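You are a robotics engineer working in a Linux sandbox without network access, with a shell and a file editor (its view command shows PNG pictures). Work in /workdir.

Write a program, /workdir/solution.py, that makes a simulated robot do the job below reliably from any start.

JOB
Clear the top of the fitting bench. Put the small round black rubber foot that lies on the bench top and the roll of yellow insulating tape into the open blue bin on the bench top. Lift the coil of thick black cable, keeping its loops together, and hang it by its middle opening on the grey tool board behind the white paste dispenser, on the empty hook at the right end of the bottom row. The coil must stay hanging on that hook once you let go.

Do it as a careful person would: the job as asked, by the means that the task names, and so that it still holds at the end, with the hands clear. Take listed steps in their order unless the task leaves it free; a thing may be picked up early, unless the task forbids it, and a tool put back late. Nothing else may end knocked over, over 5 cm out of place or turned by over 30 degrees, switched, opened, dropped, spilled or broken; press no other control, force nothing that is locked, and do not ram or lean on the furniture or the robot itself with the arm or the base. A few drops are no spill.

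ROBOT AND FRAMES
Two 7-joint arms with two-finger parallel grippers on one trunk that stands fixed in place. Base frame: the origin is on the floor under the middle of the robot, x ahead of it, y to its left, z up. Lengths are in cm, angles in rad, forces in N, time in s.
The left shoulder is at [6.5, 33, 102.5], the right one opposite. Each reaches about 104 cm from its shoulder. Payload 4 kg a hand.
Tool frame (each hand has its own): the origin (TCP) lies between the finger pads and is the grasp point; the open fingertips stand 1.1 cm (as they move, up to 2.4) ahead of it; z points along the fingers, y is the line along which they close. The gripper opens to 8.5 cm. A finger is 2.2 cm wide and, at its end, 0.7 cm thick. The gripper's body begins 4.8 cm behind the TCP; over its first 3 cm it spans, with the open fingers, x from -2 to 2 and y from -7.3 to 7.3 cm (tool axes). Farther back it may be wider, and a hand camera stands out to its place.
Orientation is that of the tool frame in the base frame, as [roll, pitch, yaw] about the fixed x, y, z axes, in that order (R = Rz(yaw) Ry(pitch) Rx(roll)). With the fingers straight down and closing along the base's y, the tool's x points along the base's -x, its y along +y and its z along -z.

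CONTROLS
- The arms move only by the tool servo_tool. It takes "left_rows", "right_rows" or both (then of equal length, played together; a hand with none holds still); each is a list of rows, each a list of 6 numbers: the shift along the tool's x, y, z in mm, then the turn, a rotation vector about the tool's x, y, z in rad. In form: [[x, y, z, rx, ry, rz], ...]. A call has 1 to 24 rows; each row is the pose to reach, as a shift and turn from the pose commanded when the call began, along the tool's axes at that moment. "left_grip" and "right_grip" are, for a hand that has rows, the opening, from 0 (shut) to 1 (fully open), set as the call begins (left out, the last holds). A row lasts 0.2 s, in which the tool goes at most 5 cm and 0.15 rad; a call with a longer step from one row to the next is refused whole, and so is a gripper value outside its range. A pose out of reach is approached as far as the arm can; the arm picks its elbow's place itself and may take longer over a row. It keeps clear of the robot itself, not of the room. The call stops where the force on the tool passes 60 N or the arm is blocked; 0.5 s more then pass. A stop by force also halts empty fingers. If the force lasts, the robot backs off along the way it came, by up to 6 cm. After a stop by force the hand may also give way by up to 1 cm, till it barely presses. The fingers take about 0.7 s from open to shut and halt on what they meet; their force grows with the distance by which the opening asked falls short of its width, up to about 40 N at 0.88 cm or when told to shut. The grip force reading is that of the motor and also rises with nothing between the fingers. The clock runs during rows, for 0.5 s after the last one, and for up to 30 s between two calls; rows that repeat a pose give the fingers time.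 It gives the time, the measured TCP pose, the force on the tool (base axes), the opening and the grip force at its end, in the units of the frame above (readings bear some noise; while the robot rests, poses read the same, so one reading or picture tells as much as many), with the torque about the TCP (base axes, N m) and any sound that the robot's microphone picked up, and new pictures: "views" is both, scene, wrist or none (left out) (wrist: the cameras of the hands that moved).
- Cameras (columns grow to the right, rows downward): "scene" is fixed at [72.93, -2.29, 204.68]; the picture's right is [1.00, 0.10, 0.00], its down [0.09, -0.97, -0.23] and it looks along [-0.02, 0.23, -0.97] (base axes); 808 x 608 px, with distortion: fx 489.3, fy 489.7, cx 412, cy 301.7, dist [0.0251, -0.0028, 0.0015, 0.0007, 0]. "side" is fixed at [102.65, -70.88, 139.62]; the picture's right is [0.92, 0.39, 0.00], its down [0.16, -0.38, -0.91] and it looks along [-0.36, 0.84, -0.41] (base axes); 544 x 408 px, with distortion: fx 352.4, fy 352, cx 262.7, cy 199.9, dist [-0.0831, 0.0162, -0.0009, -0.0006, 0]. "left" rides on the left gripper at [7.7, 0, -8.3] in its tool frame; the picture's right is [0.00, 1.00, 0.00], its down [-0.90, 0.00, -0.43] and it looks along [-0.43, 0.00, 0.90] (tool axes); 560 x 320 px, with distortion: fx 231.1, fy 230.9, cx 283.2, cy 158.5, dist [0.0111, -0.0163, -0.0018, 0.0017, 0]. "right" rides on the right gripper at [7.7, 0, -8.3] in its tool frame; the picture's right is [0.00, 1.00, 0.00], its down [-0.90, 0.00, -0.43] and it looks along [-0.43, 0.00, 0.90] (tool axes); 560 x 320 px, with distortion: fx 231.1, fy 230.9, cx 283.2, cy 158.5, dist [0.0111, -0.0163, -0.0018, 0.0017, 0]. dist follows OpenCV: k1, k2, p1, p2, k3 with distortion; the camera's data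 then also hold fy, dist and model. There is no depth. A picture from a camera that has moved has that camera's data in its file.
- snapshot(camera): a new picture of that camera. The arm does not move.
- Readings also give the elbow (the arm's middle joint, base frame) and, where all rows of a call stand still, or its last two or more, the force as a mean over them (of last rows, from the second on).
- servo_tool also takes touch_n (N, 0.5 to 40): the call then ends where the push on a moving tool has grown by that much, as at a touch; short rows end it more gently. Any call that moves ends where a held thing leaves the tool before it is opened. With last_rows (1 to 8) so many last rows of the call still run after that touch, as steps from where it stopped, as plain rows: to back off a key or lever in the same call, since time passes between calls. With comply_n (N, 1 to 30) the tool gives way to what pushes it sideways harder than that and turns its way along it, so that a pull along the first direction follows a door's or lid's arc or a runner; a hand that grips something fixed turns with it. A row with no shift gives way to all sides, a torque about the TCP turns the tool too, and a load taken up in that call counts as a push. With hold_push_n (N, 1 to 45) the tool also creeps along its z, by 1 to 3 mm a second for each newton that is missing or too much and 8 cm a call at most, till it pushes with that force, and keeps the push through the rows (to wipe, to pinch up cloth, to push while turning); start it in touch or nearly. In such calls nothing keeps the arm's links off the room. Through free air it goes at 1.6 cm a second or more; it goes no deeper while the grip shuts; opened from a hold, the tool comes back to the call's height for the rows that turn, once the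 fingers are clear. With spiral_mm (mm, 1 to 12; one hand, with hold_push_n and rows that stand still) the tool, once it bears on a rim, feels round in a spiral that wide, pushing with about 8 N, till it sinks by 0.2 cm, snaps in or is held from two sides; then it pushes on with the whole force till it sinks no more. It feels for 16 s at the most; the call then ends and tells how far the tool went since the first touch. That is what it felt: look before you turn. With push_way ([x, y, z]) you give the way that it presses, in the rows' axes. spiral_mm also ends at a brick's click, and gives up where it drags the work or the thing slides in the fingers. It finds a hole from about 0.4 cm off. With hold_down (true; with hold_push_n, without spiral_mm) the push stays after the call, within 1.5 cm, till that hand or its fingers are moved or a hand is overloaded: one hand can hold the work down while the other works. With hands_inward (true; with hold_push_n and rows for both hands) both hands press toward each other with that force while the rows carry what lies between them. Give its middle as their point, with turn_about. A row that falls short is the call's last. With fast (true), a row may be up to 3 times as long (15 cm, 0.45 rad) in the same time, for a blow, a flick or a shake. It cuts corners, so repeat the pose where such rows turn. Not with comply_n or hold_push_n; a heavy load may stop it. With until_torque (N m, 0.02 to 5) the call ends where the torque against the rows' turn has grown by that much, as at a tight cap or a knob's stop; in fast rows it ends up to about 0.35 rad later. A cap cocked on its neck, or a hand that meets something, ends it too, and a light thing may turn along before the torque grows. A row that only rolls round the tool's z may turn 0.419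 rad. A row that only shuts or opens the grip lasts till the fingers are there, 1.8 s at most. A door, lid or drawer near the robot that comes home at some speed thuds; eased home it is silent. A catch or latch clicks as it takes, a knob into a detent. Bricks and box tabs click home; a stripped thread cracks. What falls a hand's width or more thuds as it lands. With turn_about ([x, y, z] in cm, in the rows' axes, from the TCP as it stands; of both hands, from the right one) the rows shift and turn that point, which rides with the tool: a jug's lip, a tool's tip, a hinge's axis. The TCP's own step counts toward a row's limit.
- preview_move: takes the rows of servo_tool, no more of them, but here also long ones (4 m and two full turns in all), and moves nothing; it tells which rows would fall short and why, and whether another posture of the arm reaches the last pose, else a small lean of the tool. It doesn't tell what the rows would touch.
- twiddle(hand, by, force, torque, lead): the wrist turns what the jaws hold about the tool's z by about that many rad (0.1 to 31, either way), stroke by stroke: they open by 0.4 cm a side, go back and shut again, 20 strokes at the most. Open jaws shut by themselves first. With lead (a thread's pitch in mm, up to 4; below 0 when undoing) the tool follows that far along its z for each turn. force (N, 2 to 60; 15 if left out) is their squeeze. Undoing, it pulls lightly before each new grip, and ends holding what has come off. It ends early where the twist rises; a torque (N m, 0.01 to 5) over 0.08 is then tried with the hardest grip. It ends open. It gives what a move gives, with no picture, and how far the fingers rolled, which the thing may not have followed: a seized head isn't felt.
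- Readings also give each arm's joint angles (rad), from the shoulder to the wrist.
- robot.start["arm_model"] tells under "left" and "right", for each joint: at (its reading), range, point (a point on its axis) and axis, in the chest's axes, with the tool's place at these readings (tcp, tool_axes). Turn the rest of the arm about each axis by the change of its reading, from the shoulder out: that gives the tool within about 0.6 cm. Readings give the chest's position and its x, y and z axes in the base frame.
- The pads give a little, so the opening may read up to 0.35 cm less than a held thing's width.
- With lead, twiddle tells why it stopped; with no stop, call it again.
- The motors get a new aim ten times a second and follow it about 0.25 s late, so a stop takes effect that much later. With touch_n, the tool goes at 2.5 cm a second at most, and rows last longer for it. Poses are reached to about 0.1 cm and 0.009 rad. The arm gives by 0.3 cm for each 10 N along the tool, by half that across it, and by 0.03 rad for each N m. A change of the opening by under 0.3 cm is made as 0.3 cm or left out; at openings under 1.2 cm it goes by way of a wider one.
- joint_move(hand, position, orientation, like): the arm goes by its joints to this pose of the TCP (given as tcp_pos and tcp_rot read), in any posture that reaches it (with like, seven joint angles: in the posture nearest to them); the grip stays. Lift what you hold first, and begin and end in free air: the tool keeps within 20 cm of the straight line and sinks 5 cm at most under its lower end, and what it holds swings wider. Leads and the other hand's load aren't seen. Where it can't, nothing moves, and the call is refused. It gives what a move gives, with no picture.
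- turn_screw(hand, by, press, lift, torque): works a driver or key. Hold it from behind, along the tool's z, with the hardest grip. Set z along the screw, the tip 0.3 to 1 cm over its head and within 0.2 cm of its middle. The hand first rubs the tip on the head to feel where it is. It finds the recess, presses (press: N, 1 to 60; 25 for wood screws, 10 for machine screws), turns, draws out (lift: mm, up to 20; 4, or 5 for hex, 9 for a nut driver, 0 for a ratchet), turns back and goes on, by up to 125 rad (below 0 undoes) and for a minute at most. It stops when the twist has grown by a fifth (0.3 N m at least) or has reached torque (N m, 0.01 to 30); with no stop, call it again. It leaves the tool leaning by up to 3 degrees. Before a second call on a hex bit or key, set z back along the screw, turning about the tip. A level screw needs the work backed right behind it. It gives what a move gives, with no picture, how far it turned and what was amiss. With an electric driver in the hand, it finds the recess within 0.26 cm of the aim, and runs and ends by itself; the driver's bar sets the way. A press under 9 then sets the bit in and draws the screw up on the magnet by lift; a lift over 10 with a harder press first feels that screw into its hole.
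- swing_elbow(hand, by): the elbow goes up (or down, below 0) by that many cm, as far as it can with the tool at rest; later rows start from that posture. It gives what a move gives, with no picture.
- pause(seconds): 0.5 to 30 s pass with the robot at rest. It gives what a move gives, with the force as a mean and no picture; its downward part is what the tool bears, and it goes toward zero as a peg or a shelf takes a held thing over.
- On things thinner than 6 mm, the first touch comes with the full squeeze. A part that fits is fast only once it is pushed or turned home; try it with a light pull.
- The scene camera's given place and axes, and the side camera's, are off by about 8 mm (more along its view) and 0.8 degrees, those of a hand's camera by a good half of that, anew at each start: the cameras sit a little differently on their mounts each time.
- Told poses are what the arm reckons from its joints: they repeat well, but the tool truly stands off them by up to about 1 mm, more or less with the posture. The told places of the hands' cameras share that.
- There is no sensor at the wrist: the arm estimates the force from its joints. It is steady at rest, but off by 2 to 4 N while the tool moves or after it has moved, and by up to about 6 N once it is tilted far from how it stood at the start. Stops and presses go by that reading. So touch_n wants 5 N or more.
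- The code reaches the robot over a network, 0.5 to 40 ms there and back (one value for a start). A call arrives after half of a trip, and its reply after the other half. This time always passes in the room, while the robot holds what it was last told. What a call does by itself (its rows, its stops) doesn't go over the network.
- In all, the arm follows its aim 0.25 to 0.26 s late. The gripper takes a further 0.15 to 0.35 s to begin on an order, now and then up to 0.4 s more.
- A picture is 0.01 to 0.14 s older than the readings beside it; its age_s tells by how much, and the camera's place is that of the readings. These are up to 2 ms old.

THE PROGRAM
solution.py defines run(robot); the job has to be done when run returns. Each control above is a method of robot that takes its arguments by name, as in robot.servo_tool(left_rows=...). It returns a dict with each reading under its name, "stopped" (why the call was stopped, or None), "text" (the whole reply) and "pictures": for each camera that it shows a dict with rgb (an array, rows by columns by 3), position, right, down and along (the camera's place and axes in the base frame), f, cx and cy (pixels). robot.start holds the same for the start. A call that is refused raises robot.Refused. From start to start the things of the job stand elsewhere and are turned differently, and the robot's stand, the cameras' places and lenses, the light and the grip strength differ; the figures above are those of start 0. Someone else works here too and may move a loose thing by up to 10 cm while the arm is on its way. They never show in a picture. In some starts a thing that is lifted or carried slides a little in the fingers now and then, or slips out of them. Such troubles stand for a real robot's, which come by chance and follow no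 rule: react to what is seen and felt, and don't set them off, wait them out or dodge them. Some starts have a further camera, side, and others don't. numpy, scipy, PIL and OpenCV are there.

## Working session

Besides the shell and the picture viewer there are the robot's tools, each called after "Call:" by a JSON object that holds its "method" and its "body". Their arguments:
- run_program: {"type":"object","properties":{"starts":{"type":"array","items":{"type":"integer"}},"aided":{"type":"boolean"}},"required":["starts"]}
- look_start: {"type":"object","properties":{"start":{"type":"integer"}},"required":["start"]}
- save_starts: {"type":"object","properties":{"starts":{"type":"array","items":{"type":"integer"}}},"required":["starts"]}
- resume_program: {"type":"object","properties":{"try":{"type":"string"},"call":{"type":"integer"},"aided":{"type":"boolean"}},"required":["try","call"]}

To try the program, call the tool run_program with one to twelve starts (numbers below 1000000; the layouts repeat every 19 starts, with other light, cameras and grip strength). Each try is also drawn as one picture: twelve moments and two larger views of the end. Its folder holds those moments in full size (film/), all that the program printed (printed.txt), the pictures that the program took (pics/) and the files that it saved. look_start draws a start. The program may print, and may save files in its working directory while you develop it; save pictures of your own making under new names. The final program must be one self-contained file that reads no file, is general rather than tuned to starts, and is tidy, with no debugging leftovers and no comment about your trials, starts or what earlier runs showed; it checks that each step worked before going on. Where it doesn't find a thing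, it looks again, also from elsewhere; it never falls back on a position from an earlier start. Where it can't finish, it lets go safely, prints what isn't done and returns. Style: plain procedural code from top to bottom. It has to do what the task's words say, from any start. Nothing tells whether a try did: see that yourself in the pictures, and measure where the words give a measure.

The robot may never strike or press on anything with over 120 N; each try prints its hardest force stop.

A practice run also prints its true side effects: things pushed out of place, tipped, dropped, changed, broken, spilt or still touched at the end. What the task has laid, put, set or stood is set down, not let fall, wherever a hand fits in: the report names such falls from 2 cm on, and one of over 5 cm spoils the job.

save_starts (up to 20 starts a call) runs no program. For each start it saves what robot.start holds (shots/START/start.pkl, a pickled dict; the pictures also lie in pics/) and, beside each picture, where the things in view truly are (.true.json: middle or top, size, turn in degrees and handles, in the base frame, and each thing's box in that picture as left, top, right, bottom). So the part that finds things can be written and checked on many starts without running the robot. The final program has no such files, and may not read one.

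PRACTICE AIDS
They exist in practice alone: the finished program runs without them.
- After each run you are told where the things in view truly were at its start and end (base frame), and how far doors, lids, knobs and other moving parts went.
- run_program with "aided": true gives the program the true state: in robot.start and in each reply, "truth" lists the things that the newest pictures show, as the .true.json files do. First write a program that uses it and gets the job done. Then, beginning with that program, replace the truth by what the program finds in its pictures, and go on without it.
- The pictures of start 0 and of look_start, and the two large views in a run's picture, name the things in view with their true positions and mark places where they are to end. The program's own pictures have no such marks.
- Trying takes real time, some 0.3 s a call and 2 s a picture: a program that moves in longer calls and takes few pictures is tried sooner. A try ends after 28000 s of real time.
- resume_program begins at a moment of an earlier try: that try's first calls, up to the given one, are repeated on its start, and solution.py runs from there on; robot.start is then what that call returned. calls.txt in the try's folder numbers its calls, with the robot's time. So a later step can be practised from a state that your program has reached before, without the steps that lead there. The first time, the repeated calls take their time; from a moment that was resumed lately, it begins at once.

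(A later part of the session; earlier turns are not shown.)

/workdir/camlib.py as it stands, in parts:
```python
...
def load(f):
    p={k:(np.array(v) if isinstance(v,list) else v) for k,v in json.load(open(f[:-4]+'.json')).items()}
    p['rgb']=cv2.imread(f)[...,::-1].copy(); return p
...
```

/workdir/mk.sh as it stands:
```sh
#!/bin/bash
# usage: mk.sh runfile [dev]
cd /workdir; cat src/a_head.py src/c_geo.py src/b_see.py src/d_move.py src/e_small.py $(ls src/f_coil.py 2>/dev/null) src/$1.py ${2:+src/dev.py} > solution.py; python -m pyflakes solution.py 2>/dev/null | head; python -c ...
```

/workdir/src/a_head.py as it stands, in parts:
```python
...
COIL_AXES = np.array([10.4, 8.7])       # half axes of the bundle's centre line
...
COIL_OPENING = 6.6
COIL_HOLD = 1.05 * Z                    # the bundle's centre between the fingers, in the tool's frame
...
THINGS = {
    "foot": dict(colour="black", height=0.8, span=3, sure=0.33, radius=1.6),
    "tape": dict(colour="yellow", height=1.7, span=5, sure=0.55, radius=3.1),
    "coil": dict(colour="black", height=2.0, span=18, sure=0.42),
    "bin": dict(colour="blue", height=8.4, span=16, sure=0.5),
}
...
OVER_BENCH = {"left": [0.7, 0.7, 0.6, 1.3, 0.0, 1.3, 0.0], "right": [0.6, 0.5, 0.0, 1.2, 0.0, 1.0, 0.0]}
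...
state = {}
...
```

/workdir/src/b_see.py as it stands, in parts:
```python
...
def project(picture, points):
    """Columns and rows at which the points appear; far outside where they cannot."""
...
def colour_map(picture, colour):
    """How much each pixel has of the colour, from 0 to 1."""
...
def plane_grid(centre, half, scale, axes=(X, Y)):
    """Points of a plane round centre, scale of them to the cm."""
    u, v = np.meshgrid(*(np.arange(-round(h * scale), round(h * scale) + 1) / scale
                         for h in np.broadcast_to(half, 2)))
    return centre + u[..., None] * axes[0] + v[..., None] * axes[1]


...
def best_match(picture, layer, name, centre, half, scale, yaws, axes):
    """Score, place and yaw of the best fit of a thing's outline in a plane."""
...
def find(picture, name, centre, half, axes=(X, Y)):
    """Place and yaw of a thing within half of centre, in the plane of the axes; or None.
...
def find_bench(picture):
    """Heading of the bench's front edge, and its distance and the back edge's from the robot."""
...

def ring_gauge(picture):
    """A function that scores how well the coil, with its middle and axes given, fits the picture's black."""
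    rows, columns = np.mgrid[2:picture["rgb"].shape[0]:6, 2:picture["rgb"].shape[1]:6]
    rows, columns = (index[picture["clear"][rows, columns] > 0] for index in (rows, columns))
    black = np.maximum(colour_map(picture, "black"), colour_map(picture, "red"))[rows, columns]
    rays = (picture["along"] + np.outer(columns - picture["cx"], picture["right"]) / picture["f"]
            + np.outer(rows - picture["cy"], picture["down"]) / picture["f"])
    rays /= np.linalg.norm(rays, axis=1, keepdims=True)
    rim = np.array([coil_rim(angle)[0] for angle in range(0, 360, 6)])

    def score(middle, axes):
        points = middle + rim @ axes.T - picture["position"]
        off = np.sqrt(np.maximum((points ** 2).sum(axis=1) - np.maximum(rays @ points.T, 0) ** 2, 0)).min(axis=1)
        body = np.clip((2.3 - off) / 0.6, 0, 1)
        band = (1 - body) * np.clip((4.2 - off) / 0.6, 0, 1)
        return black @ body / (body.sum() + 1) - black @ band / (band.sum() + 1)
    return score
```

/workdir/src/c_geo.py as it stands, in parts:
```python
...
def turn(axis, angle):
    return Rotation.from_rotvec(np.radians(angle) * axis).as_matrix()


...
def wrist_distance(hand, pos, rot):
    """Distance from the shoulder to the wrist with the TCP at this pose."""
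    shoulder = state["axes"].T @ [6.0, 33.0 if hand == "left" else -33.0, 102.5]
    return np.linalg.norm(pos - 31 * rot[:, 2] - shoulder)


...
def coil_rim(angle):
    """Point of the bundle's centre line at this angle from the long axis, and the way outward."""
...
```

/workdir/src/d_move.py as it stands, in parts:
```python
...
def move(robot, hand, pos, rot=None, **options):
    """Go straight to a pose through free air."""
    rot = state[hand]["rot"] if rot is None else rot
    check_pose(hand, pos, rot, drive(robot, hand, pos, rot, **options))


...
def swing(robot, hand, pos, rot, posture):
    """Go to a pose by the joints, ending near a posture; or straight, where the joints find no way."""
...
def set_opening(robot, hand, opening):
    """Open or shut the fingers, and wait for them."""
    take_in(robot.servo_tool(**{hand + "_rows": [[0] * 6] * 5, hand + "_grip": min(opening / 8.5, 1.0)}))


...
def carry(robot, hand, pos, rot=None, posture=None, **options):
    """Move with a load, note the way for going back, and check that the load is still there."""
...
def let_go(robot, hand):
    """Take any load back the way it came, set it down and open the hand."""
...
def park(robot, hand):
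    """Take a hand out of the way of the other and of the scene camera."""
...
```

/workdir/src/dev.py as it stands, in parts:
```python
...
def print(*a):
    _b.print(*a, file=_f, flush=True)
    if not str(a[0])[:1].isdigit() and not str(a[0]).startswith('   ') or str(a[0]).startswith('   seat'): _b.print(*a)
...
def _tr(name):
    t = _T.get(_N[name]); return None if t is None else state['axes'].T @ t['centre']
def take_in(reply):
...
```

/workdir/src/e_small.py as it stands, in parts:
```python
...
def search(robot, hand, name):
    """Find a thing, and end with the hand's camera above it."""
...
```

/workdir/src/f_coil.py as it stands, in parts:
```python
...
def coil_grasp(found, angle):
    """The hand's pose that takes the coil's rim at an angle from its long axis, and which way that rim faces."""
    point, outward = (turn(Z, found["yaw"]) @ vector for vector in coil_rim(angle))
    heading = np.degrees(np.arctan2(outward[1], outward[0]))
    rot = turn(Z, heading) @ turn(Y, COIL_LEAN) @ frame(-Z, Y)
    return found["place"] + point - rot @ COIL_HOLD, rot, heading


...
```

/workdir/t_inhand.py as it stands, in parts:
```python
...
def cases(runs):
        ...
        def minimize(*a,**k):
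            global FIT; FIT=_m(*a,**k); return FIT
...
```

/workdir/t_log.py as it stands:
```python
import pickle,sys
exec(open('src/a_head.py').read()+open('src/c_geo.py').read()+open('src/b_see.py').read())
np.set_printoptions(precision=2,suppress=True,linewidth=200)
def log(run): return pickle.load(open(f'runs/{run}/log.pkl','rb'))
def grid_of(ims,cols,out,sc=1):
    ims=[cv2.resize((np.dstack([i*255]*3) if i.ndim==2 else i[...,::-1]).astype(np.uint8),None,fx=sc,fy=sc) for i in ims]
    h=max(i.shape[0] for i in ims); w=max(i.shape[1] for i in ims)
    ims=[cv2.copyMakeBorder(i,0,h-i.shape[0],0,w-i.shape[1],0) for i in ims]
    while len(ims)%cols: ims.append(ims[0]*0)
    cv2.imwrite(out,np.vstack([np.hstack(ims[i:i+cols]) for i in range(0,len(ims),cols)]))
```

View /workdir/v/a.png

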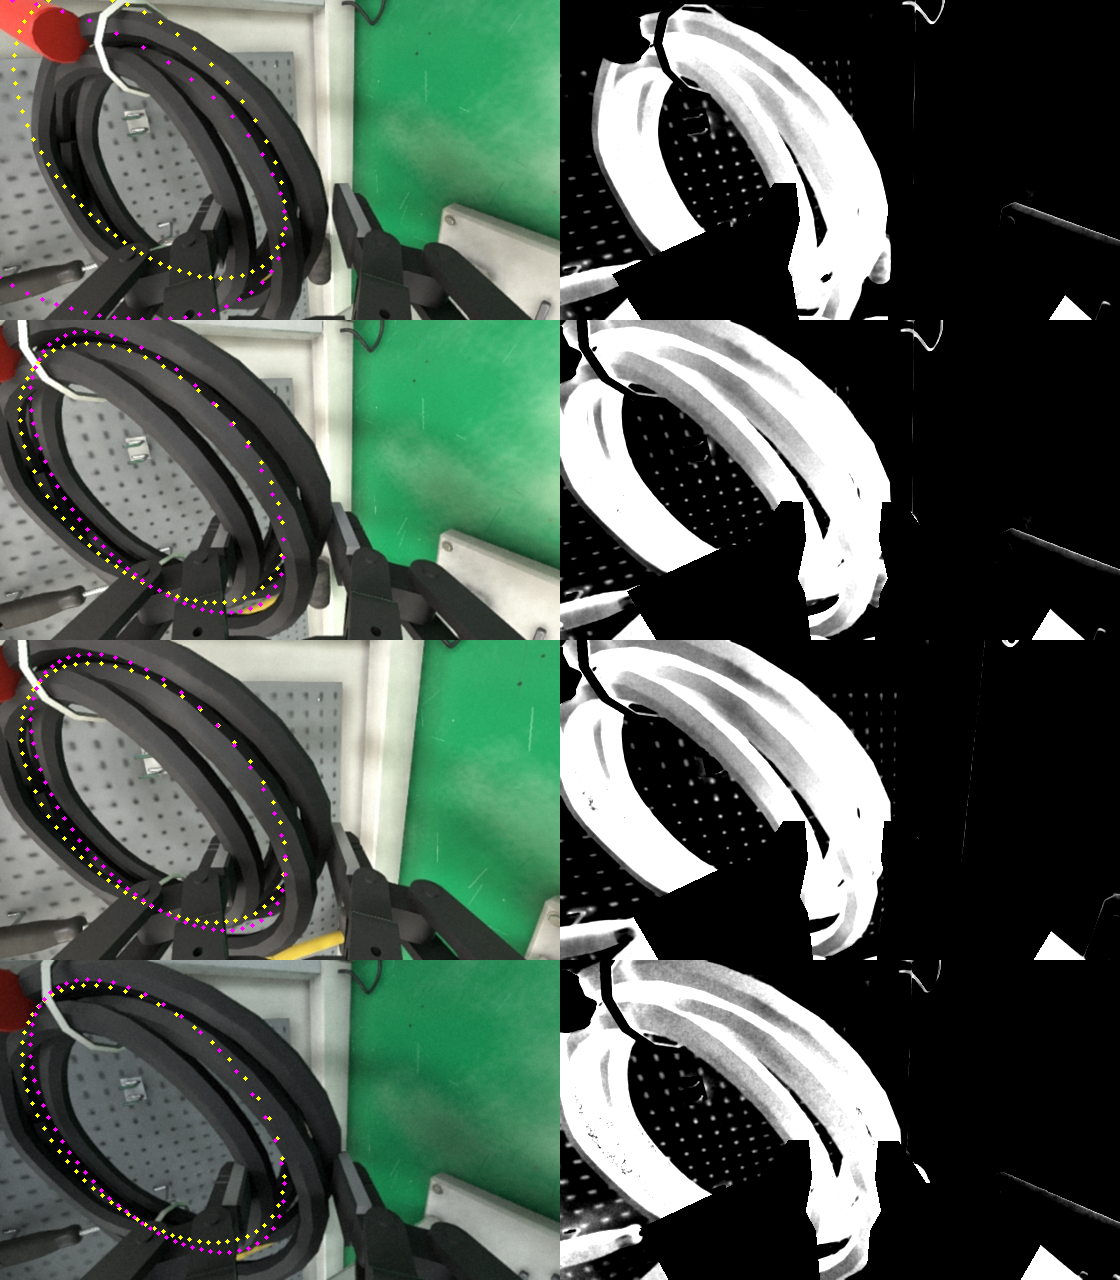

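```bash
cd /workdir && cat > src/z_map.py <<'E'
def run(robot):
    heading, front, back = find_bench(robot.start["pictures"]["scene"])
    state.update(axes=turn(Z, heading), front=front, back=back, pictures={}, places={}, trail=[])
    take_in(robot.start)
    park(robot, "left"); park(robot, "right")
    found = search(robot, "left", "coil")
    plug = _T['tied cable coil']['yaw'] - heading
    for off in (0, 6, 12, 18, 24, 30, 36, 42, -6, -12, -18, -24, -30, -36, -42):
        try:
            found = search(robot, "left", "coil")
            end = min((0, 180), key=lambda e: abs((found['yaw'] + e + 30 + 180) % 360 - 180))
            pos, rot, hd = coil_grasp(found, end + off)
            if not 26 < wrist_distance('left', pos, rot) < 72: print('skip', off); continue
            isplug = abs((found['yaw'] + end - (_T['tied cable coil']['yaw'] - heading) + 180) % 360 - 180) < 90
            swing(robot, "left", pos - 14 * rot[:, 2], rot, OVER_BENCH["left"])
            move(robot, "left", pos - 4 * rot[:, 2], rot, step=2, opening=COIL_OPENING, touch_n=10)
            move(robot, "left", pos, rot, step=.5, opening=COIL_OPENING, touch_n=10)
            set_opening(robot, "left", 0); w0 = state['left']['width']; F = state['left']['force']; c0 = rot.T @ (_tr('coil') - pos)
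            state["trail"] = [state["left"]]
            carry(robot, "left", pos + 6 * Z, rot, step=1.5)
            take_in(robot.pause(seconds=1)); h = state['left']; c1 = h['rot'].T @ (_tr('coil') - h['pos']); t1 = _T['tied cable coil']['tilt']; w1 = h['width']
            print('M plug', isplug, 'off', off, 'hd %.0f' % hd, 'w', w0, w1, 'F', F, 'tilt', t1, 'shift', c1 - c0, 'dyaw %.0f' % ((_T['tied cable coil']['yaw'] - heading - found['yaw'] + 90) % 180 - 90))
            let_go(robot, 'left')
        except Setback as s:
            print('M off', off, s); let_go(robot, 'left')
E
./mk.sh z_map dev; rm -f trace.txt
```

```text
(no output)
```

Call:
{"method": "run_program", "body": {"starts": [10,1], "aided": true}}

```text
start 10: the program ran to its end; ended at 415 s after 175 calls; force stops 0; side effects: none; picture: runs/025_start10/film.png
truly, at the start (base frame, cm): rubber foot middle [48.6, 23.0, 78.8], turned -57.0 degrees; parts bin middle [88.6, -2.0, 82.8], turned 45.0 degrees; insulating tape middle [63.9, 12.2, 78.9], turned -128.0 degrees; tied cable coil middle [56.9, 48.6, 81.2], turned -137.0 degrees; bottom right middle tool board hook top [91.1, 77.8, 117.7], turned -45.0 degrees; paste dispenser lever middle [50.1, 64.3, 116.5], turned to -0.0 degrees (shut 0.0, open 70.0); paste dispenser ram middle [45.6, 66.8, 100.0], slid to -0.0 (shut 0.0, open 6.0)
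truly, at the end (base frame, cm): rubber foot middle [48.6, 23.0, 78.8], turned -57.0 degrees; parts bin middle [88.6, -2.0, 82.8], turned 45.0 degrees; insulating tape middle [63.9, 12.2, 78.9], turned -128.0 degrees; tied cable coil middle [51.9, 49.8, 83.0], turned -103.0 degrees; bottom right middle tool board hook top [91.1, 77.8, 117.7], turned -45.0 degrees; paste dispenser ram middle [45.6, 66.8, 100.0], slid to -0.0 (shut 0.0, open 6.0); driver cord middle [74.6, 34.9, 78.6]; paste dispenser lever middle [50.1, 64.3, 116.5], turned to -0.0 degrees (shut 0.0, open 70.0); spanner middle [12.0, 68.6, 78.4], turned 45.0 degrees; electric screwdriver middle [72.1, 15.6, 79.7], turned -45.0 degrees
truly, parts that move: paste dispenser lever turns from 0 (shut) to 70 (open) degrees: -0 at the start, -0 to -0 on the way, -0 at the end; paste dispenser ram slides from 0 (shut) to 60 (open) mm: -0 at the start, -0 to -0 on the way, -0 at the end; driver controller torque dial turns from 0 (shut) to 240 (open) degrees: 0 at the start, 0 to 0 on the way, 0 at the end; screwdriver bit turns from 0 (shut) to 360 (open) degrees: 0 at the start, 0 to 0 on the way, 0 at the end; driver controller power switch turns from 0 (shut) to 60 (open) degrees: -0 at the start, -0 to -0 on the way, -0 at the end
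M plug True off 0 hd -98 w 4.63 4.39 F [0.7 4.7 8.2] tilt 2 shift [0.9 0.3 0.1] dyaw -1
M plug True off 6 hd -93 w 4.56 4.39 F [-0.4  2.1 12.3] tilt 3 shift [-0.6  0.1  0.1] dyaw 9
M off 12 the left hand did not get where it should: stopped in row 5 (left hand): the held thing left the tool; the commanded pose is now the measured one
M plug True off 18 hd -65 w 5.4 5.12 F [ 2.3 -2.9  7.3] tilt 9 shift [-2.5  0.   1. ] dyaw 20
M plug True off 24 hd -36 w 4.2 3.92 F [ 5.1 -1.9  1.8] tilt 15 shift [ 0.1 -0.2 -0.4] dyaw -13
M plug True off 30 hd -36 w 4.2 4.2 F [-1.3  0.9  3.9] tilt 12 shift [ 0.1  0.2 -0.2] dyaw -6
M plug True off 36 hd -32 w 4.28 4.28 F [ 2.2 -2.6  4.6] tilt 12 shift [ 0. -0. -0.] dyaw 1
M plug True off 42 hd -22 w 4.39 4.28 F [ 3.4 -1.9  3.8] tilt 13 shift [-0.8 -0.2  0. ] dyaw 8
M plug True off -6 hd -75 w 4.37 4.37 F [ 2.7 -1.5  5.7] tilt 11 shift [ 0.2 -0.3 -0.2] dyaw -6
M plug True off -12 hd -83 w 4.88 4.88 F [1.5 1.2 6.4] tilt 8 shift [ 0.2 -0.2 -0.2] dyaw -5
M plug True off -18 hd -91 w 5.83 5.83 F [1.1 1.  9.3] tilt 8 shift [-0.2 -0.3 -0.1] dyaw -3
M plug True off -24 hd -98 w 5.92 5.88 F [-0.7  3.3  4.5] tilt 14 shift [-0.9  0.  -0.2] dyaw 3
M off -30 the left hand did not get where it should: stopped in row 7 (left hand): the force on the tool changed by as much as was asked; the commanded pose now lies on the row's line, as far along as the tool got
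M off -36 the left hand did not get where it should: stopped in row 4 (left hand): the force on the tool changed by as much as was asked; the commanded pose now lies on the row's line, as far along as the tool got
M off -42 the left hand did not get where it should: stopped in row 5 (left hand): the force on the tool changed by as much as was asked; the commanded pose now lies on the row's line, as far along as the tool got
END coil [ 1.5 71.9 83. ] 9

start 1: the program ran to its end; ended at 402 s after 174 calls; force stops 0; side effects: s coil is still touched; picture: runs/025_start1/film.png
truly, at the start (base frame, cm): rubber foot middle [72.8, 4.9, 78.8], turned -70.0 degrees; parts bin middle [88.6, -2.0, 82.8], turned 45.0 degrees; insulating tape middle [52.0, 23.7, 78.9], turned 45.0 degrees; tied cable coil middle [39.7, 45.8, 81.2], turned -55.0 degrees; bottom right middle tool board hook top [91.1, 77.8, 117.7], turned -45.0 degrees; paste dispenser lever middle [50.1, 64.3, 116.5], turned to -0.0 degrees (shut 0.0, open 70.0); paste dispenser ram middle [45.6, 66.8, 100.0], slid to -0.0 (shut 0.0, open 6.0)
truly, at the end (base frame, cm): rubber foot middle [72.8, 4.9, 78.8], turned -70.0 degrees; parts bin middle [88.6, -2.0, 82.8], turned 45.0 degrees; insulating tape middle [52.0, 23.7, 78.9], turned 45.0 degrees; tied cable coil middle [47.8, 49.2, 83.2], turned -78.0 degrees; bottom right middle tool board hook top [91.1, 77.8, 117.7], turned -45.0 degrees; driver cord middle [74.6, 34.9, 78.6]; paste dispenser ram middle [45.6, 66.8, 100.0], slid to -0.0 (shut 0.0, open 6.0); electric screwdriver middle [72.1, 15.6, 79.7], turned -45.0 degrees; paste dispenser lever middle [50.1, 64.3, 116.5], turned to -0.0 degrees (shut 0.0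, open 70.0); spanner middle [12.0, 68.6, 78.4], turned 45.0 degrees; driver controller torque dial middle [90.1, 42.7, 82.0], turned to 0.0 degrees (shut 0.0, open 240.0)
truly, parts that move: paste dispenser lever turns from 0 (shut) to 70 (open) degrees: -0 at the start, -0 to -0 on the way, -0 at the end; paste dispenser ram slides from 0 (shut) to 60 (open) mm: -0 at the start, -0 to -0 on the way, -0 at the end; screwdriver bit turns from 0 (shut) to 360 (open) degrees: 0 at the start, 0 to 0 on the way, 0 at the end; driver controller torque dial turns from 0 (shut) to 240 (open) degrees: 0 at the start, 0 to 0 on the way, 0 at the end; driver controller power switch turns from 0 (shut) to 60 (open) degrees: -0 at the start, -0 to -0 on the way, -0 at the end
M plug True off 0 hd -12 w 4.64 4.61 F [-1.   0.9  3.5] tilt 1 shift [ 0.2 -0.1  0. ] dyaw 0
M plug True off 6 hd 5 w 5.76 5.76 F [-3.8 -0.5  1.6] tilt 14 shift [0.9 0.1 0.1] dyaw -13
M off 12 the left hand did not get where it should: stopped in row 3 (left hand): the force on the tool changed by as much as was asked; the commanded pose now lies on the row's line, as far along as the tool got
M off 18 the left hand did not get where it should: stopped in row 3 (left hand): the force on the tool changed by as much as was asked; the commanded pose now lies on the row's line, as far along as the tool got
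M off 24 the left hand did not get where it should: stopped in row 3 (left hand): the force on the tool changed by as much as was asked; the commanded pose now lies on the row's line, as far along as the tool got
M plug True off 30 hd 34 w 4.39 4.36 F [-4.  -2.6  2.4] tilt 9 shift [-0.4  0.   0.1] dyaw -7
M plug True off 36 hd 40 w 4.48 4.45 F [-3.8 -1.4  1.1] tilt 7 shift [-0.7  0.  -0. ] dyaw 0
M off 42 the left hand did not get where it should: stopped in row 3 (left hand): the force on the tool changed by as much as was asked; the commanded pose now lies on the row's line, as far along as the tool got
M plug True off -6 hd -7 w 4.45 4.45 F [ 0.6 -1.8 -0.1] tilt 10 shift [ 0.2 -0.1 -0.5] dyaw -9
M plug True off -12 hd -17 w 4.97 4.91 F [ 2.2 -0.9  1. ] tilt 15 shift [ 1.6 -0.2  0.2] dyaw -18
M plug True off -18 hd -29 w 4.88 4.75 F [2.1 0.5 2. ] tilt 19 shift [ 2.9 -0.   0.9] dyaw -31
M plug True off -24 hd -50 w 5.17 5.04 F [ 2.9 -3.9  2. ] tilt 14 shift [ 2.7 -0.1  1.5] dyaw -30
M plug True off -30 hd -72 w 5.11 5.08 F [ 2.8 -6.   3.5] tilt 10 shift [ 0.2 -0.4  0.3] dyaw -15
M plug True off -36 hd -84 w 4.75 4.68 F [ 0.5 -1.6  3. ] tilt 13 shift [-1.1 -0.2 -0.4] dyaw -1
M plug True off -42 hd -78 w 4.48 4.45 F [ 0.4 -4.6  1.5] tilt 14 shift [-0.6 -0.3 -0.3] dyaw -7
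END coil [-1.  68.6 83.2] 9
```

```bash
cd /workdir && sed -E 's/ q \[[^]]*\] Ez [0-9]+//' runs/025_start1/trace.txt | grep -v view_from | sed -n 4,50p | cut -c1-150; cat > /tmp/a.py <<'E'
exec(open('t_log.py').read())
ims=[]
for run,ids in (('025_start1',(4,6,7,10)),('025_start10',(4,7,8,9))):
  L=log(run)
  for i in ids:
    e=L[i]; p=e['pic']; t=e['truth']['tied cable coil']; c=e['axes'].T@t['centre']; f=find(p,'coil',np.array([c[0],c[1],80]),4)
    print(run,i,e['who'],f,t['yaw'],t['tilt'],c)
    g=plane_grid(f['place'],(18,18),8); im=cv2.remap(p['rgb'],project(p,g),None,1)[::-1].copy()
    for a in range(0,360,10):
        q=turn(Z,f['yaw'])@coil_rim(a)[0]; cv2.circle(im,(int((q[0]+18)*8),int((18-q[1])*8)),3 if a%180==0 else 1,(255,255,0),-1)
    ims.append(im)
grid_of(ims,4,'v/a.png')
E
python /tmp/a.py
```

```text
   find coil pic 5 [-3.4 60.9 80. ] s0.79 yaw -12 err [ 0.1  0.4 -1.2]
   find coil pic 6 [-3.7 60.9 80. ] s0.79 yaw -12 err [-0.1  0.4 -1.2]
7 19 run/swing l [11.5 57.7 94.2] z [-0.33  0.07 -0.94] F [-0.1  0.4  1.3] w 8.51 
8 24 run/move l [ 8.2 58.5 84.7] z [-0.34  0.07 -0.94] F [-0.1  0.   1.8] w 6.64 
9 26 run/move l [ 6.8 58.6 81. ] z [-0.33  0.07 -0.94] F [ 0.3 -0.1  3.9] w 6.64 
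10 28 run/set_opening l [ 6.9 58.6 81. ] z [-0.32  0.07 -0.94] F [-1.   0.9  3.5] w 4.64 
11 30 run/carry l [ 7.  58.7 87. ] z [-0.34  0.07 -0.94] F [ -0.3   0.3 -10.5] w 4.61 
      true coil [-3.4 60.7 87.3] tilt 1 yaw -56.0
M plug True off 0 hd -12 w 4.64 4.61 F [-1.   0.9  3.5] tilt 1 shift [ 0.2 -0.1  0. ] dyaw 0
14 34 let_go/drive l [ 7.  58.7 83.3] z [-0.35  0.09 -0.93] F [ 0.8  0.2 -8.7] w 4.48 stopped in row 10 (left hand): the force on the tool changed by 
      true coil [-3.4 60.7 83.9] tilt 4 yaw -56.0
15 36 let_go/set_opening l [ 7.  58.7 83.3] z [-0.35  0.09 -0.93] F [ 0.1 -0.1  1.6] w 6.12 
      true coil [-3.6 60.7 82.7] tilt 8 yaw -56.0
16 39 withdraw/drive l [ 6.9 58.7 98. ] z [-0.35  0.09 -0.93] F [-0.3  0.1  0. ] w 6.12 
   find coil pic 7 [-3.7 61.6 80. ] s0.63 yaw -4 err [-0.1  0.9 -2.7]
20 47 run/swing l [11.8 62.4 94.1] z [-0.34 -0.03 -0.94] F [-1.3  0.2  1.2] w 8.51 
21 52 run/move l [ 8.5 62.1 84.8] z [-0.34 -0.03 -0.94] F [-0.1 -0.5  2.4] w 6.64 
22 54 run/move l [ 7. 62. 81.] z [-0.34 -0.02 -0.94] F [ 0.3 -0.   1.9] w 6.64 
23 56 run/set_opening l [ 6.9 62.  80.9] z [-0.31 -0.02 -0.95] F [-3.8 -0.5  1.6] w 5.76 
24 58 run/carry l [ 7.5 62.  87.1] z [-0.36 -0.03 -0.93] F [  0.3  -1.1 -10.8] w 5.76 
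      true coil [-3.  61.7 89. ] tilt 13 yaw -61.0
25 59 run/run l [ 7.4 62.  87. ] z [-0.37 -0.03 -0.93] F [-0.  -0.7 -8.9] w 5.76 
M plug True off 6 hd 5 w 5.76 5.76 F [-3.8 -0.5  1.6] tilt 14 shift [0.9 0.1 0.1] dyaw -13
26 60 let_go/drive l [ 7.5 62.  87.2] z [-0.36 -0.03 -0.93] F [  0.9  -0.5 -10.1] w 5.76 
27 64 let_go/drive l [ 6.9 62.1 81. ] z [-0.32 -0.03 -0.95] F [ 0.7  2.2 -4.6] w 5.69 
      true coil [-3.5 61.6 83.3] tilt 11 yaw -60.0
28 66 let_go/set_opening l [ 6.9 62.1 81. ] z [-0.32 -0.03 -0.95] F [-0.  -0.3  0.9] w 7.33 
      true coil [-3.9 61.9 82.8] tilt 8 yaw -61.0
29 69 withdraw/drive l [ 6.6 61.9 97.8] z [-0.31 -0.03 -0.95] F [ 0.9  0.1 -0.9] w 7.33 
   find coil pic 8 [-4.1 62.9 80. ] s0.61 yaw -4 err [-0.2  1.1 -2.8]
33 77 run/swing l [11.1 65.5 94.2] z [-0.33 -0.08 -0.94] F [-1.5 -0.3  1.4] w 8.51 
34 82 run/move l [ 7.8 64.8 84.8] z [-0.33 -0.08 -0.94] F [0.5 1.6 2.2] w 6.61 
35 83 run/move l [ 7.8 64.8 84.5] z [-0.34 -0.07 -0.94] F [ 0.1 -1.3  4.8] w 6.64 stopped in row 3 (left hand): the force on the tool changed by as mu
M off 12 the left hand did not get where it should: stopped in row 3 (left hand): the force on the tool changed by as much as was asked; the commanded
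36 85 withdraw/drive l [ 7.6 64.7 98. ] z [-0.34 -0.07 -0.94] F [ 0.4 -0.3  0.8] w 6.61 
   find coil pic 9 [-4.1 62.9 80. ] s0.64 yaw -6 err [-0.2  1.1 -2.8]
40 94 run/swing l [10.8 66.7 94.1] z [-0.33 -0.11 -0.94] F [-0.4  0.9  1.1] w 8.51 
41 98 run/move l [ 7.5 65.6 84.8] z [-0.33 -0.11 -0.94] F [ 1.  -0.3  2.5] w 6.61 
42 100 run/move l [ 7.5 65.6 84.6] z [-0.33 -0.11 -0.94] F [1.2 0.2 3.1] w 6.64 stopped in row 3 (left hand): the force on the tool changed by as much
M off 18 the left hand did not get where it should: stopped in row 3 (left hand): the force on the tool changed by as much as was asked; the commanded
43 102 withdraw/drive l [ 7.3 65.6 97.9] z [-0.32 -0.11 -0.94] F [1.  0.3 0. ] w 6.61 
   find coil pic 10 [-4.1 62.9 80. ] s0.64 yaw -6 err [-0.2  1.1 -2.8]
47 111 run/swing l [10.1 68.3 94.2] z [-0.31 -0.15 -0.94] F [-1.5 -0.1  1.4] w 8.51 
48 115 run/move l [ 7.1 66.8 84.7] z [-0.31 -0.15 -0.94] F [1.7 0.3 3.1] w 6.61 
49 116 run/move l [ 6.9 66.8 84.6] z [-0.31 -0.15 -0.94] F [-0.5 -2.8  1.6] w 6.64 stopped in row 3 (left hand): the force on the tool changed by as m
M off 24 the left hand did not get where it should: stopped in row 3 (left hand): the force on the tool changed by as much as was asked; the commanded
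50 118 withdraw/drive l [ 6.9 66.8 98. ] z [-0.31 -0.15 -0.94] F [-0.5  0.4  0.5] w 6.61 
025_start1 4 places_to_look/look {'place': array([-3.77, 60.51, 80.  ]), 'yaw': np.int64(-16), 'score': 0.7103363275527954} -55.0 0 [-3.52 60.51 81.2 ]
025_start1 6 view_from_above/look {'place': array([-3.52, 60.93, 80.  ]), 'yaw': np.int64(-12), 'score': 0.793769359588623} -55.0 0 [-3.52 60.51 81.2 ]
025_start1 7 view_from_above/look {'place': array([-3.84, 61.64, 80.  ]), 'yaw': np.int64(-6), 'score': 0.633695662021637} -56.0 8 [-3.59 60.72 82.7 ]
025_start1 10 view_from_above/look {'place': array([-3.86, 62.77, 80.  ]), 'yaw': np.int64(-6), 'score': 0.6412551403045654} -61.0 8 [-3.86 61.86 82.8 ]
025_start10 4 places_to_look/look {'place': array([ 7.09, 75.85, 80.  ]), 'yaw': np.int64(84), 'score': 0.7397729158401489} -137.0 0 [ 6.84 74.52 81.2 ]
025_start10 7 view_from_above/look {'place': array([ 7.86, 73.62, 80.  ]), 'yaw': np.int64(78), 'score': 0.775725245475769} -142.0 0 [ 7.61 73.87 81.2 ]
025_start10 8 view_from_above/look {'place': array([ 6.9 , 73.35, 80.  ]), 'yaw': np.int64(82), 'score': 0.7659661769866943} -138.0 0 [ 6.9 73.6 81.2]
025_start10 9 view_from_above/look {'place': array([ 5.48, 73.05, 80.  ]), 'yaw': np.int64(-88), 'score': 0.7976387143135071} -129.0 0 [ 5.48 73.05 81.2 ]
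```

View /workdir/v/a.png

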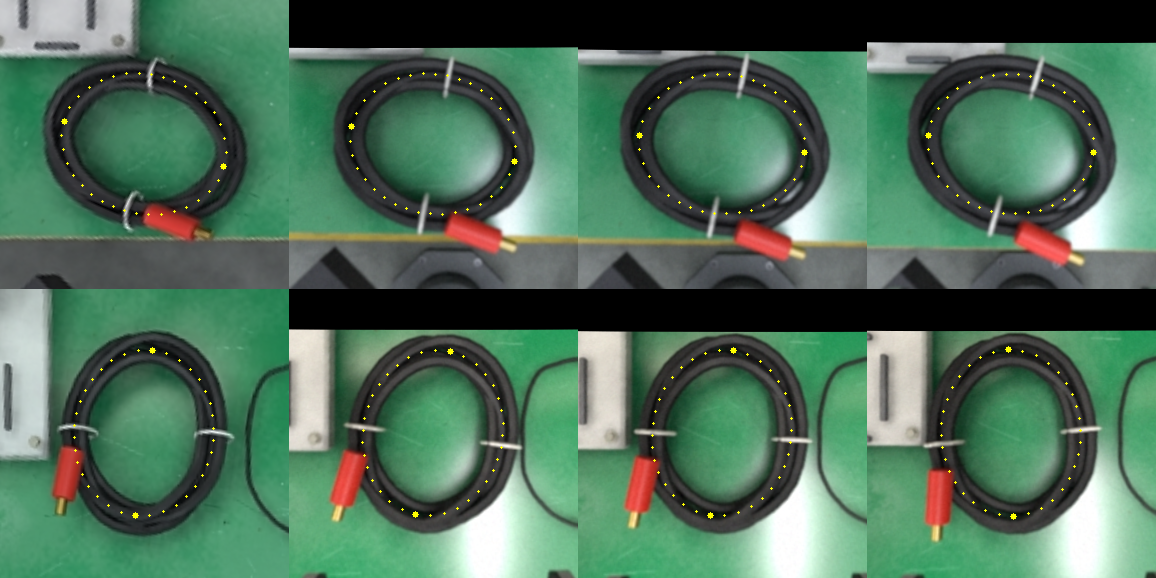

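```bash
cd /workdir && cat > /tmp/a.py <<'E'
exec(open('t_log.py').read())
ims=[]
for run in ('024_start7','024_start0','024_start6','024_start10'):
  L=log(run); box=None
  for i,e in enumerate(L):
    if e['cam']!='right': continue
    c=e['axes'].T@e['truth']['parts bin']['centre']
    if 'view_from' in e['who'] and e['hand']['pos'][0]>c[0]-8: top=e['pic']
    if 'drop_in_bin' in e['who']:
        box=find(top,'bin',np.array([c[0],c[1],86.4]),4); p=e['pic']; lay=colour_map(p,'blue')
        out='%s %d w%.0f '%(run,i,e['hand']['width'])
        for d in ([0,0],[5,0],[-5,0],[0,5],[0,-5]):
            s,pl,y=best_match(p,lay,'bin',box['place']+[*d,0],1.5,2,box['yaw']+np.array([-5,0,5]),(X,Y)); out+=' %.2f'%s
        s,pl,y=best_match(p,lay,'bin',box['place'],10,2,box['yaw']+np.array([-5,0,5]),(X,Y)); print(out,'| wide %.2f'%s,pl-box['place'])
        ims+=[p['rgb']//2+(p['rgb']//2*p['clear'][...,None]).astype(np.uint8)]
grid_of(ims[:6],3,'v/a.png',.7)
E
python /tmp/a.py
```

```text
024_start7 14 w3  0.69 0.39 0.54 0.32 0.31 | wide 0.69 [0.  0.5 0. ]
024_start7 36 w3  0.68 0.38 0.53 0.31 0.30 | wide 0.68 [0.5 0.5 0. ]
024_start7 62 w6  0.66 0.41 0.53 0.35 0.28 | wide 0.66 [0. 0. 0.]
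024_start0 9 w3  0.75 0.41 0.40 0.45 0.36 | wide 0.75 [-0.5  1.5  0. ]
024_start0 15 w3  0.75 0.41 0.41 0.42 0.36 | wide 0.75 [-0.5  1.   0. ]
024_start0 22 w6  0.86 0.45 -1.00 0.48 -1.00 | wide 0.86 [0. 1. 0.]
024_start6 9 w3  0.87 0.41 0.44 0.42 0.45 | wide 0.87 [-0.5  0.   0. ]
024_start6 16 w6  0.80 0.47 0.42 0.30 -1.00 | wide 0.80 [0. 0. 0.]
024_start10 14 w3  0.76 0.35 0.43 0.36 0.35 | wide 0.76 [0.  0.5 0. ]
024_start10 21 w6  0.84 0.45 0.42 0.37 -1.00 | wide 0.84 [0.  0.5 0. ]
```

View /workdir/v/a.png

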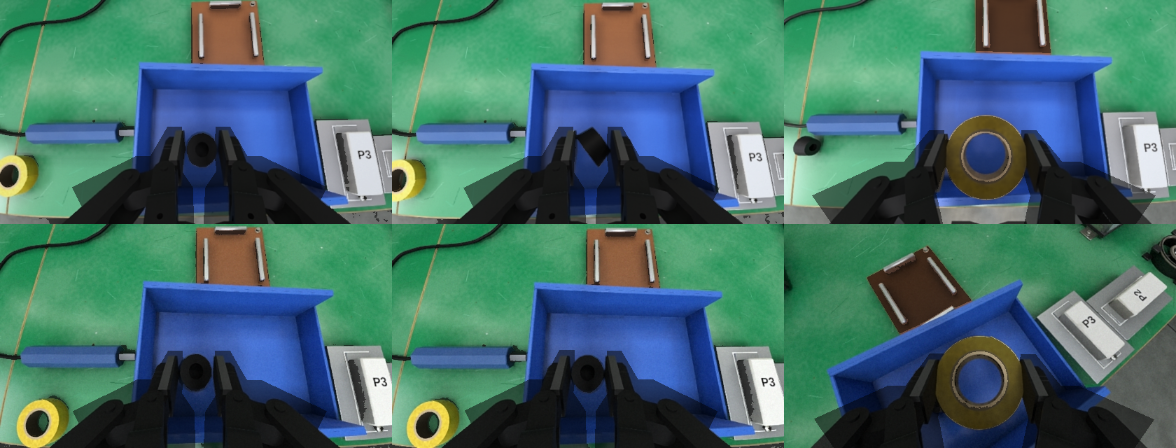

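```bash
cd /workdir && python - <<'E'
def sub(f,a,b):
    s=open(f).read(); assert s.count(a)==1,(f,a,s.count(a)); open(f,'w').write(s.replace(a,b))
s=open('src/b_see.py').read()
a=s.index('def ring_gauge')
s=s[:a]+'''def ring_gauge(picture):
    """A function that tells, for a coil's middle and axes, how well it fits the picture's black.

    It gives the black that the bundle explains less the rest that it covers, and
    how much blacker the bundle is than the band beside it.
    """
    rows, columns = np.mgrid[3:picture["rgb"].shape[0]:7, 3:picture["rgb"].shape[1]:7]
    rows, columns = (index[picture["clear"][rows, columns] > 0] for index in (rows, columns))
    black = np.minimum(1.6 * np.maximum(colour_map(picture, "black"), colour_map(picture, "red")), 1)[rows, columns]
    rays = (picture["along"] + np.outer(columns - picture["cx"], picture["right"]) / picture["f"]
            + np.outer(rows - picture["cy"], picture["down"]) / picture["f"])
    slant = np.linalg.norm(rays, axis=1)
    rays, weight = rays / slant[:, None], slant ** -1.5
    rim = np.array([coil_rim(angle)[0] for angle in range(0, 360, 8)])

    def gauge(middle, axes):
        points = middle + rim @ axes.T - picture["position"]
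        off = np.sqrt(np.maximum((points ** 2).sum(axis=1) - np.maximum(rays @ points.T, 0) ** 2, 0).min(axis=1))
        body = np.clip((2.5 - off) / 0.6, 0, 1)
        band = (1 - body) * np.clip((4.2 - off) / 0.6, 0, 1)
        return (weight * (2 * black - 1)) @ body, black @ body / (body.sum() + 1) - black @ band / (band.sum() + 1)
    return gauge


def fit_coil(pictures, pose, stiffness, starts):
    """The coil's middle and axes that fit the pictures best, and the contrast of that fit in the last picture.

    pose turns a few numbers into a middle and axes; stiffness tells how unlikely each is to differ from 0.
    """
    gauges = [ring_gauge(picture) for picture in pictures]
    sizes = [max(max(gauge(*pose(np.array(start)))[0] for start in starts), 100) for gauge in gauges]

    def cost(change):
        place, axes = pose(change)
        return stiffness @ np.abs(change) - np.mean([gauge(place, axes)[0] / size for gauge, size in zip(gauges, sizes)])

    start = min(np.array(starts, float), key=cost)
    fit = minimize(cost, start, method="Nelder-Mead",
                   options=dict(initial_simplex=start + np.eye(len(start) + 1, len(start)), xatol=0.05, fatol=0.002, maxfev=300))
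    return *pose(fit.x), gauges[-1](*pose(fit.x))[1]

'''
open('src/b_see.py','w').write(s)
E
cat > /tmp/c.py <<'E'
import time
src=open('/workdir/t_inhand.py').read().split("if __name__")[0]; exec(src)
def in_hand(p,h,middle,axes):
    def pose(c):
        tw=Rotation.from_rotvec(np.radians(6*c[:3])).as_matrix()
        return h['pos']+h['rot']@(COIL_HOLD+tw@(middle-COIL_HOLD)+[c[3],0,c[4]]), h['rot']@tw@axes
    m,a,s=fit_coil([p],pose,np.array(STIFF),[(r,t,0,0,0) for r in range(-4,5,2) for t in (-2,0,2)])
    return h['rot'].T@(m-h['pos']),h['rot'].T@a,s
ims=[]
for STIFF in ([.002,.004,.004,.01,.01],):
  for label,e,(middle,axes),t0,tru,roll,tilt in cases('024_start7 024_start0 024_start6 024_start10 023_start0 023_start6 022_start1'.split()):
    h=e['hand']; t=time.time(); m,a,s=in_hand(e['pic'],h,middle,axes)
    est=m+a@axes.T@(t0-middle)
    print(label,'tilt true %d nominal %.0f fit %.0f'%(tilt,np.degrees(np.arccos(abs((h['rot']@axes)[2,2]))),np.degrees(np.arccos(abs((h['rot']@a)[2,2])))),'shift true',tru-t0,'fit',est-t0,'rot',np.degrees(Rotation.from_matrix(a@axes.T).as_rotvec()).round(0),'%.2f %.1fs'%(s,time.time()-t))
print()
def on_bench(pics,found):
    def pose(c):
        axes=Rotation.from_rotvec(np.radians([6*c[3],6*c[4],0])).as_matrix()@turn(Z,found['yaw']+6*c[2])
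        return found['place']+[c[0],c[1],np.linalg.norm(axes[2,:2]*COIL_AXES)],axes
    return fit_coil(pics,pose,np.array([.002,.002,.002,.02,.02]),[(0,0,0,0,0)]+[(0,0,0,a,b) for a,b in((1.5,0),(-1.5,0),(0,1.5),(0,-1.5))])
for run in ('024_start7','024_start0','024_start6','024_start10'):
    L=log(run)
    for i,e in enumerate(L):
        if e['cam']=='left' and 'pick_coil' in e['who'] and 'view_from' in L[i-1]['who']:
            t=e['truth']['tied cable coil']; c=e['axes'].T@t['centre']; f=find(L[i-1]['pic'],'coil',np.array([c[0],c[1],80]),4)
            m,a,s=on_bench([L[i-1]['pic'],e['pic']],f)
            print(run,i,'true',c,(t['yaw']+45+90)%180-90,t['tilt'],'find',f['place']-c,(f['yaw']+90)%180-90,'fit',m-c,'%.0f'%((np.degrees(np.arctan2(a[1,0],a[0,0]))+90)%180-90),'tilt %.1f'%np.degrees(np.arccos(a[2,2])),'%.2f'%s, ['%.2f'%ring_gauge(L[i+k]['pic'])(m,a)[1] for k in (1,2) if 'pick_coil' in L[i+k]['who']])
E
python /tmp/c.py
```

```text
024_start7/75 tilt true 37 nominal 42 fit 69 shift true [-2.1  -0.07  1.32] fit [-1.38 -0.08 -4.31] rot [27. -8. -7.] 0.55 0.1s
024_start7/93 tilt true 42 nominal 43 fit 39 shift true [-0.11  0.24  0.68] fit [ 0.13  0.15 -0.19] rot [-4.  4. -0.] 0.83 0.1s
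024_start7/94 tilt true 50 nominal 51 fit 48 shift true [-0.09  0.22  0.69] fit [ 0.02  0.11 -0.12] rot [-3.  5. -1.] 0.81 0.1s
024_start0/31 tilt true 44 nominal 42 fit 41 shift true [-0.45  0.86  1.17] fit [-0.21  0.08  0.13] rot [-2. -0. -1.] 0.74 0.1s
024_start0/32 tilt true 49 nominal 50 fit 45 shift true [-0.49  1.16  2.22] fit [0.03 0.27 1.1 ] rot [-5. -1.  0.] 0.72 0.1s
024_start6/25 tilt true 40 nominal 42 fit 43 shift true [ 0.56 -0.13  0.94] fit [-0.16 -0.02  1.11] rot [ 0.  9. -3.] 0.78 0.1s
024_start6/26 tilt true 47 nominal 50 fit 52 shift true [ 0.52 -0.13  0.98] fit [-0.2  -0.04  1.22] rot [ 1.  9. -3.] 0.77 0.1s
024_start10/30 tilt true 43 nominal 42 fit 46 shift true [0.95 0.29 0.13] fit [ 0.07 -0.13  0.11] rot [ 3.  5. -1.] 0.74 0.1s
024_start10/31 tilt true 47 nominal 46 fit 48 shift true [0.86 0.4  0.23] fit [ 0.18 -0.1  -0.11] rot [3. 5. 0.] 0.74 0.1s
023_start0/30 tilt true 44 nominal 42 fit 40 shift true [-0.43  0.88  0.76] fit [-0.05  0.09 -0.36] rot [-2.  0. -0.] 0.75 0.1s
023_start0/31 tilt true 51 nominal 49 fit 47 shift true [-0.39  0.83  0.74] fit [-0.06  0.09 -0.4 ] rot [-2.  0. -0.] 0.74 0.1s
023_start6/60 tilt true 39 nominal 42 fit 43 shift true [ 0.84 -0.2   0.54] fit [ 0.09 -0.04  0.81] rot [ 1. 10. -2.] 0.78 0.1s
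023_start6/61 tilt true 47 nominal 50 fit 51 shift true [ 0.9  -0.08  0.9 ] fit [ 0.25 -0.03  1.1 ] rot [ 1. 11. -1.] 0.76 0.1s

024_start7 68 true [ 1.39 58.16 81.2 ] 88.0 0 find [-0.42  0.   -1.2 ] 88 fit [-0.41  0.01 -1.19] 83 tilt 0.0 0.82 ['0.80', '0.72']
024_start7 72 true [ 0.69 57.86 81.2 ] -82.0 0 find [-0.42  0.   -1.2 ] -82 fit [-0.46 -0.06 -1.2 ] -89 tilt 0.0 0.81 ['0.78', '0.70']
024_start7 78 true [11.71 58.48 81.2 ] -71.0 0 find [-0.42  0.   -1.2 ] -72 fit [-0.32  0.01 -1.19] -79 tilt 0.1 0.73 ['0.73', '0.73']
024_start7 84 true [11.8  98.01 81.2 ] -87.0 0 find [-0.42  0.25 -1.2 ] -88 fit [-0.2   0.45 -1.2 ] 89 tilt 0.0 0.72 ['0.68', '0.65']
024_start7 90 true [14.49 65.39 81.5 ] -76.0 2 find [-0.25  0.   -1.5 ] -76 fit [-0.29  0.16 -1.27] -79 tilt 1.5 0.74 ['0.74', '0.69']
024_start0 28 true [11.03 61.38 81.2 ] 0.0 0 find [ 0.67  0.   -1.2 ] 2 fit [ 0.5  -0.08 -0.37] 1 tilt 5.4 0.65 ['0.64', '0.74']
024_start6 22 true [ 2.63 82.   81.2 ] 85.0 0 find [ 0.    0.42 -1.2 ] 80 fit [-0.17  0.5  -1.15] 78 tilt 0.3 0.72 ['0.74', '0.73']
024_start10 27 true [ 6.84 74.52 81.2 ] 88.0 0 find [ 0.25  0.   -1.2 ] 84 fit [-0.32 -0.07 -0.91] 78 tilt 1.7 0.74 ['0.73', '0.73']
```

```bash
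cd /workdir && cat > /tmp/d.py <<'E'
exec(open('t_log.py').read())
import json
THINGS['foot']['sure']=-1
def rival(p,c,centre,half):
    p=dict(p); p['clear']=p.get('clear',np.ones(p['rgb'].shape[:2],np.float32)).copy()
    px=project(p,c); r=int(p['f']*2.8/np.linalg.norm(p['position']-c))
    if px[0]>-500: cv2.circle(p['clear'],(int(px[0]),int(px[1])),r,0,-1)
    return find(p,'foot',centre,half)
out=[]
for s in range(19):
    d=pickle.load(open(f'shots/{s}/start.pkl','rb')); p=d['pictures']['scene']
    th={t['name']:t for t in json.load(open(f'shots/{s}/pics/000_scene.true.json'))['things']}
    h,f,b=find_bench(p); A=turn(Z,h); p={**p,**{k:A.T@p[k] for k in ('position','right','down','along')}}
    r=rival(p,A.T@th['rubber foot']['centre'],np.array([35,f+21,78.8]),(60,22)); bx=(A.T@th['parts bin']['centre'])[0]
    out.append('S%d %.2f (%.0f %.0f)'%(s,r['score'],r['place'][0]-bx,r['place'][1]))
print('; '.join(out)); out=[]
for run in ('024_start7','024_start0','024_start6','024_start10'):
    for i,e in enumerate(log(run)):
        if e['cam']=='right' and 'view_from' in e['who']:
            c=e['axes'].T@e['truth']['rubber foot']['centre']; bx=(e['axes'].T@e['truth']['parts bin']['centre'])[0]
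            r=rival(e['pic'],c,np.array([*(e['hand']['pos'][:2]+[0,7]),78.8]),16)
            tp=e['axes'].T@e['truth']['insulating tape']['centre']
            if r['score']>.25: out.append('%s/%d %.2f (%.0f %.0f)%s'%(run[-2:],i,r['score'],r['place'][0]-bx,r['place'][1],' hole' if np.linalg.norm((tp-r['place'])[:2])<2.5 else ''))
print('; '.join(out))
E
python /tmp/d.py
```

```text
S0 0.35 (-87 90); S1 0.66 (-44 53); S2 0.55 (-90 57); S3 0.36 (-70 60); S4 0.31 (-82 87); S5 0.72 (-39 56); S6 0.59 (-44 55); S7 0.49 (-36 56); S8 0.58 (-44 56); S9 0.67 (-42 54); S10 0.27 (-27 55); S11 0.52 (-37 57); S12 0.19 (-85 82); S13 0.42 (-46 52); S14 0.24 (-68 73); S15 0.51 (-23 56); S16 0.61 (-41 58); S17 0.61 (-45 52); S18 0.68 (-45 55)
t7/4 0.38 (-15 49); t7/5 0.69 (-33 56) hole; t7/8 0.40 (-13 49); t7/9 0.63 (-33 56) hole; t7/10 0.83 (-33 56) hole; t7/15 0.41 (-13 49); t7/16 0.83 (-34 56) hole; t7/17 0.59 (-34 56) hole; t7/21 0.40 (-13 48); t7/22 0.97 (-34 55) hole; t7/23 0.58 (-34 55) hole; t7/27 0.37 (-13 48); t7/28 0.98 (-34 55) hole; t7/31 0.41 (-13 48); t7/32 0.56 (-34 55) hole; t7/37 0.39 (-13 48); t7/38 0.98 (-34 55) hole; t7/41 0.41 (-13 48); t7/42 0.57 (-34 55) hole; t7/46 0.40 (-13 48); t7/47 0.96 (-34 55) hole; t7/48 0.57 (-34 55) hole; t7/52 0.38 (-13 49); t7/53 0.99 (-34 55) hole; t7/56 0.40 (-13 49); t7/57 0.38 (-13 48); t7/58 0.32 (-34 55) hole; t7/63 0.42 (-13 48); t0/5 0.30 (-27 53) hole; t0/11 0.31 (-27 53) hole; t0/18 0.55 (-28 53) hole; t0/23 0.26 (1 63) hole; t6/5 0.52 (-45 57) hole; t6/12 0.59 (-44 57) hole; 10/10 0.52 (-27 54) hole; 10/17 0.69 (-28 54) hole
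```

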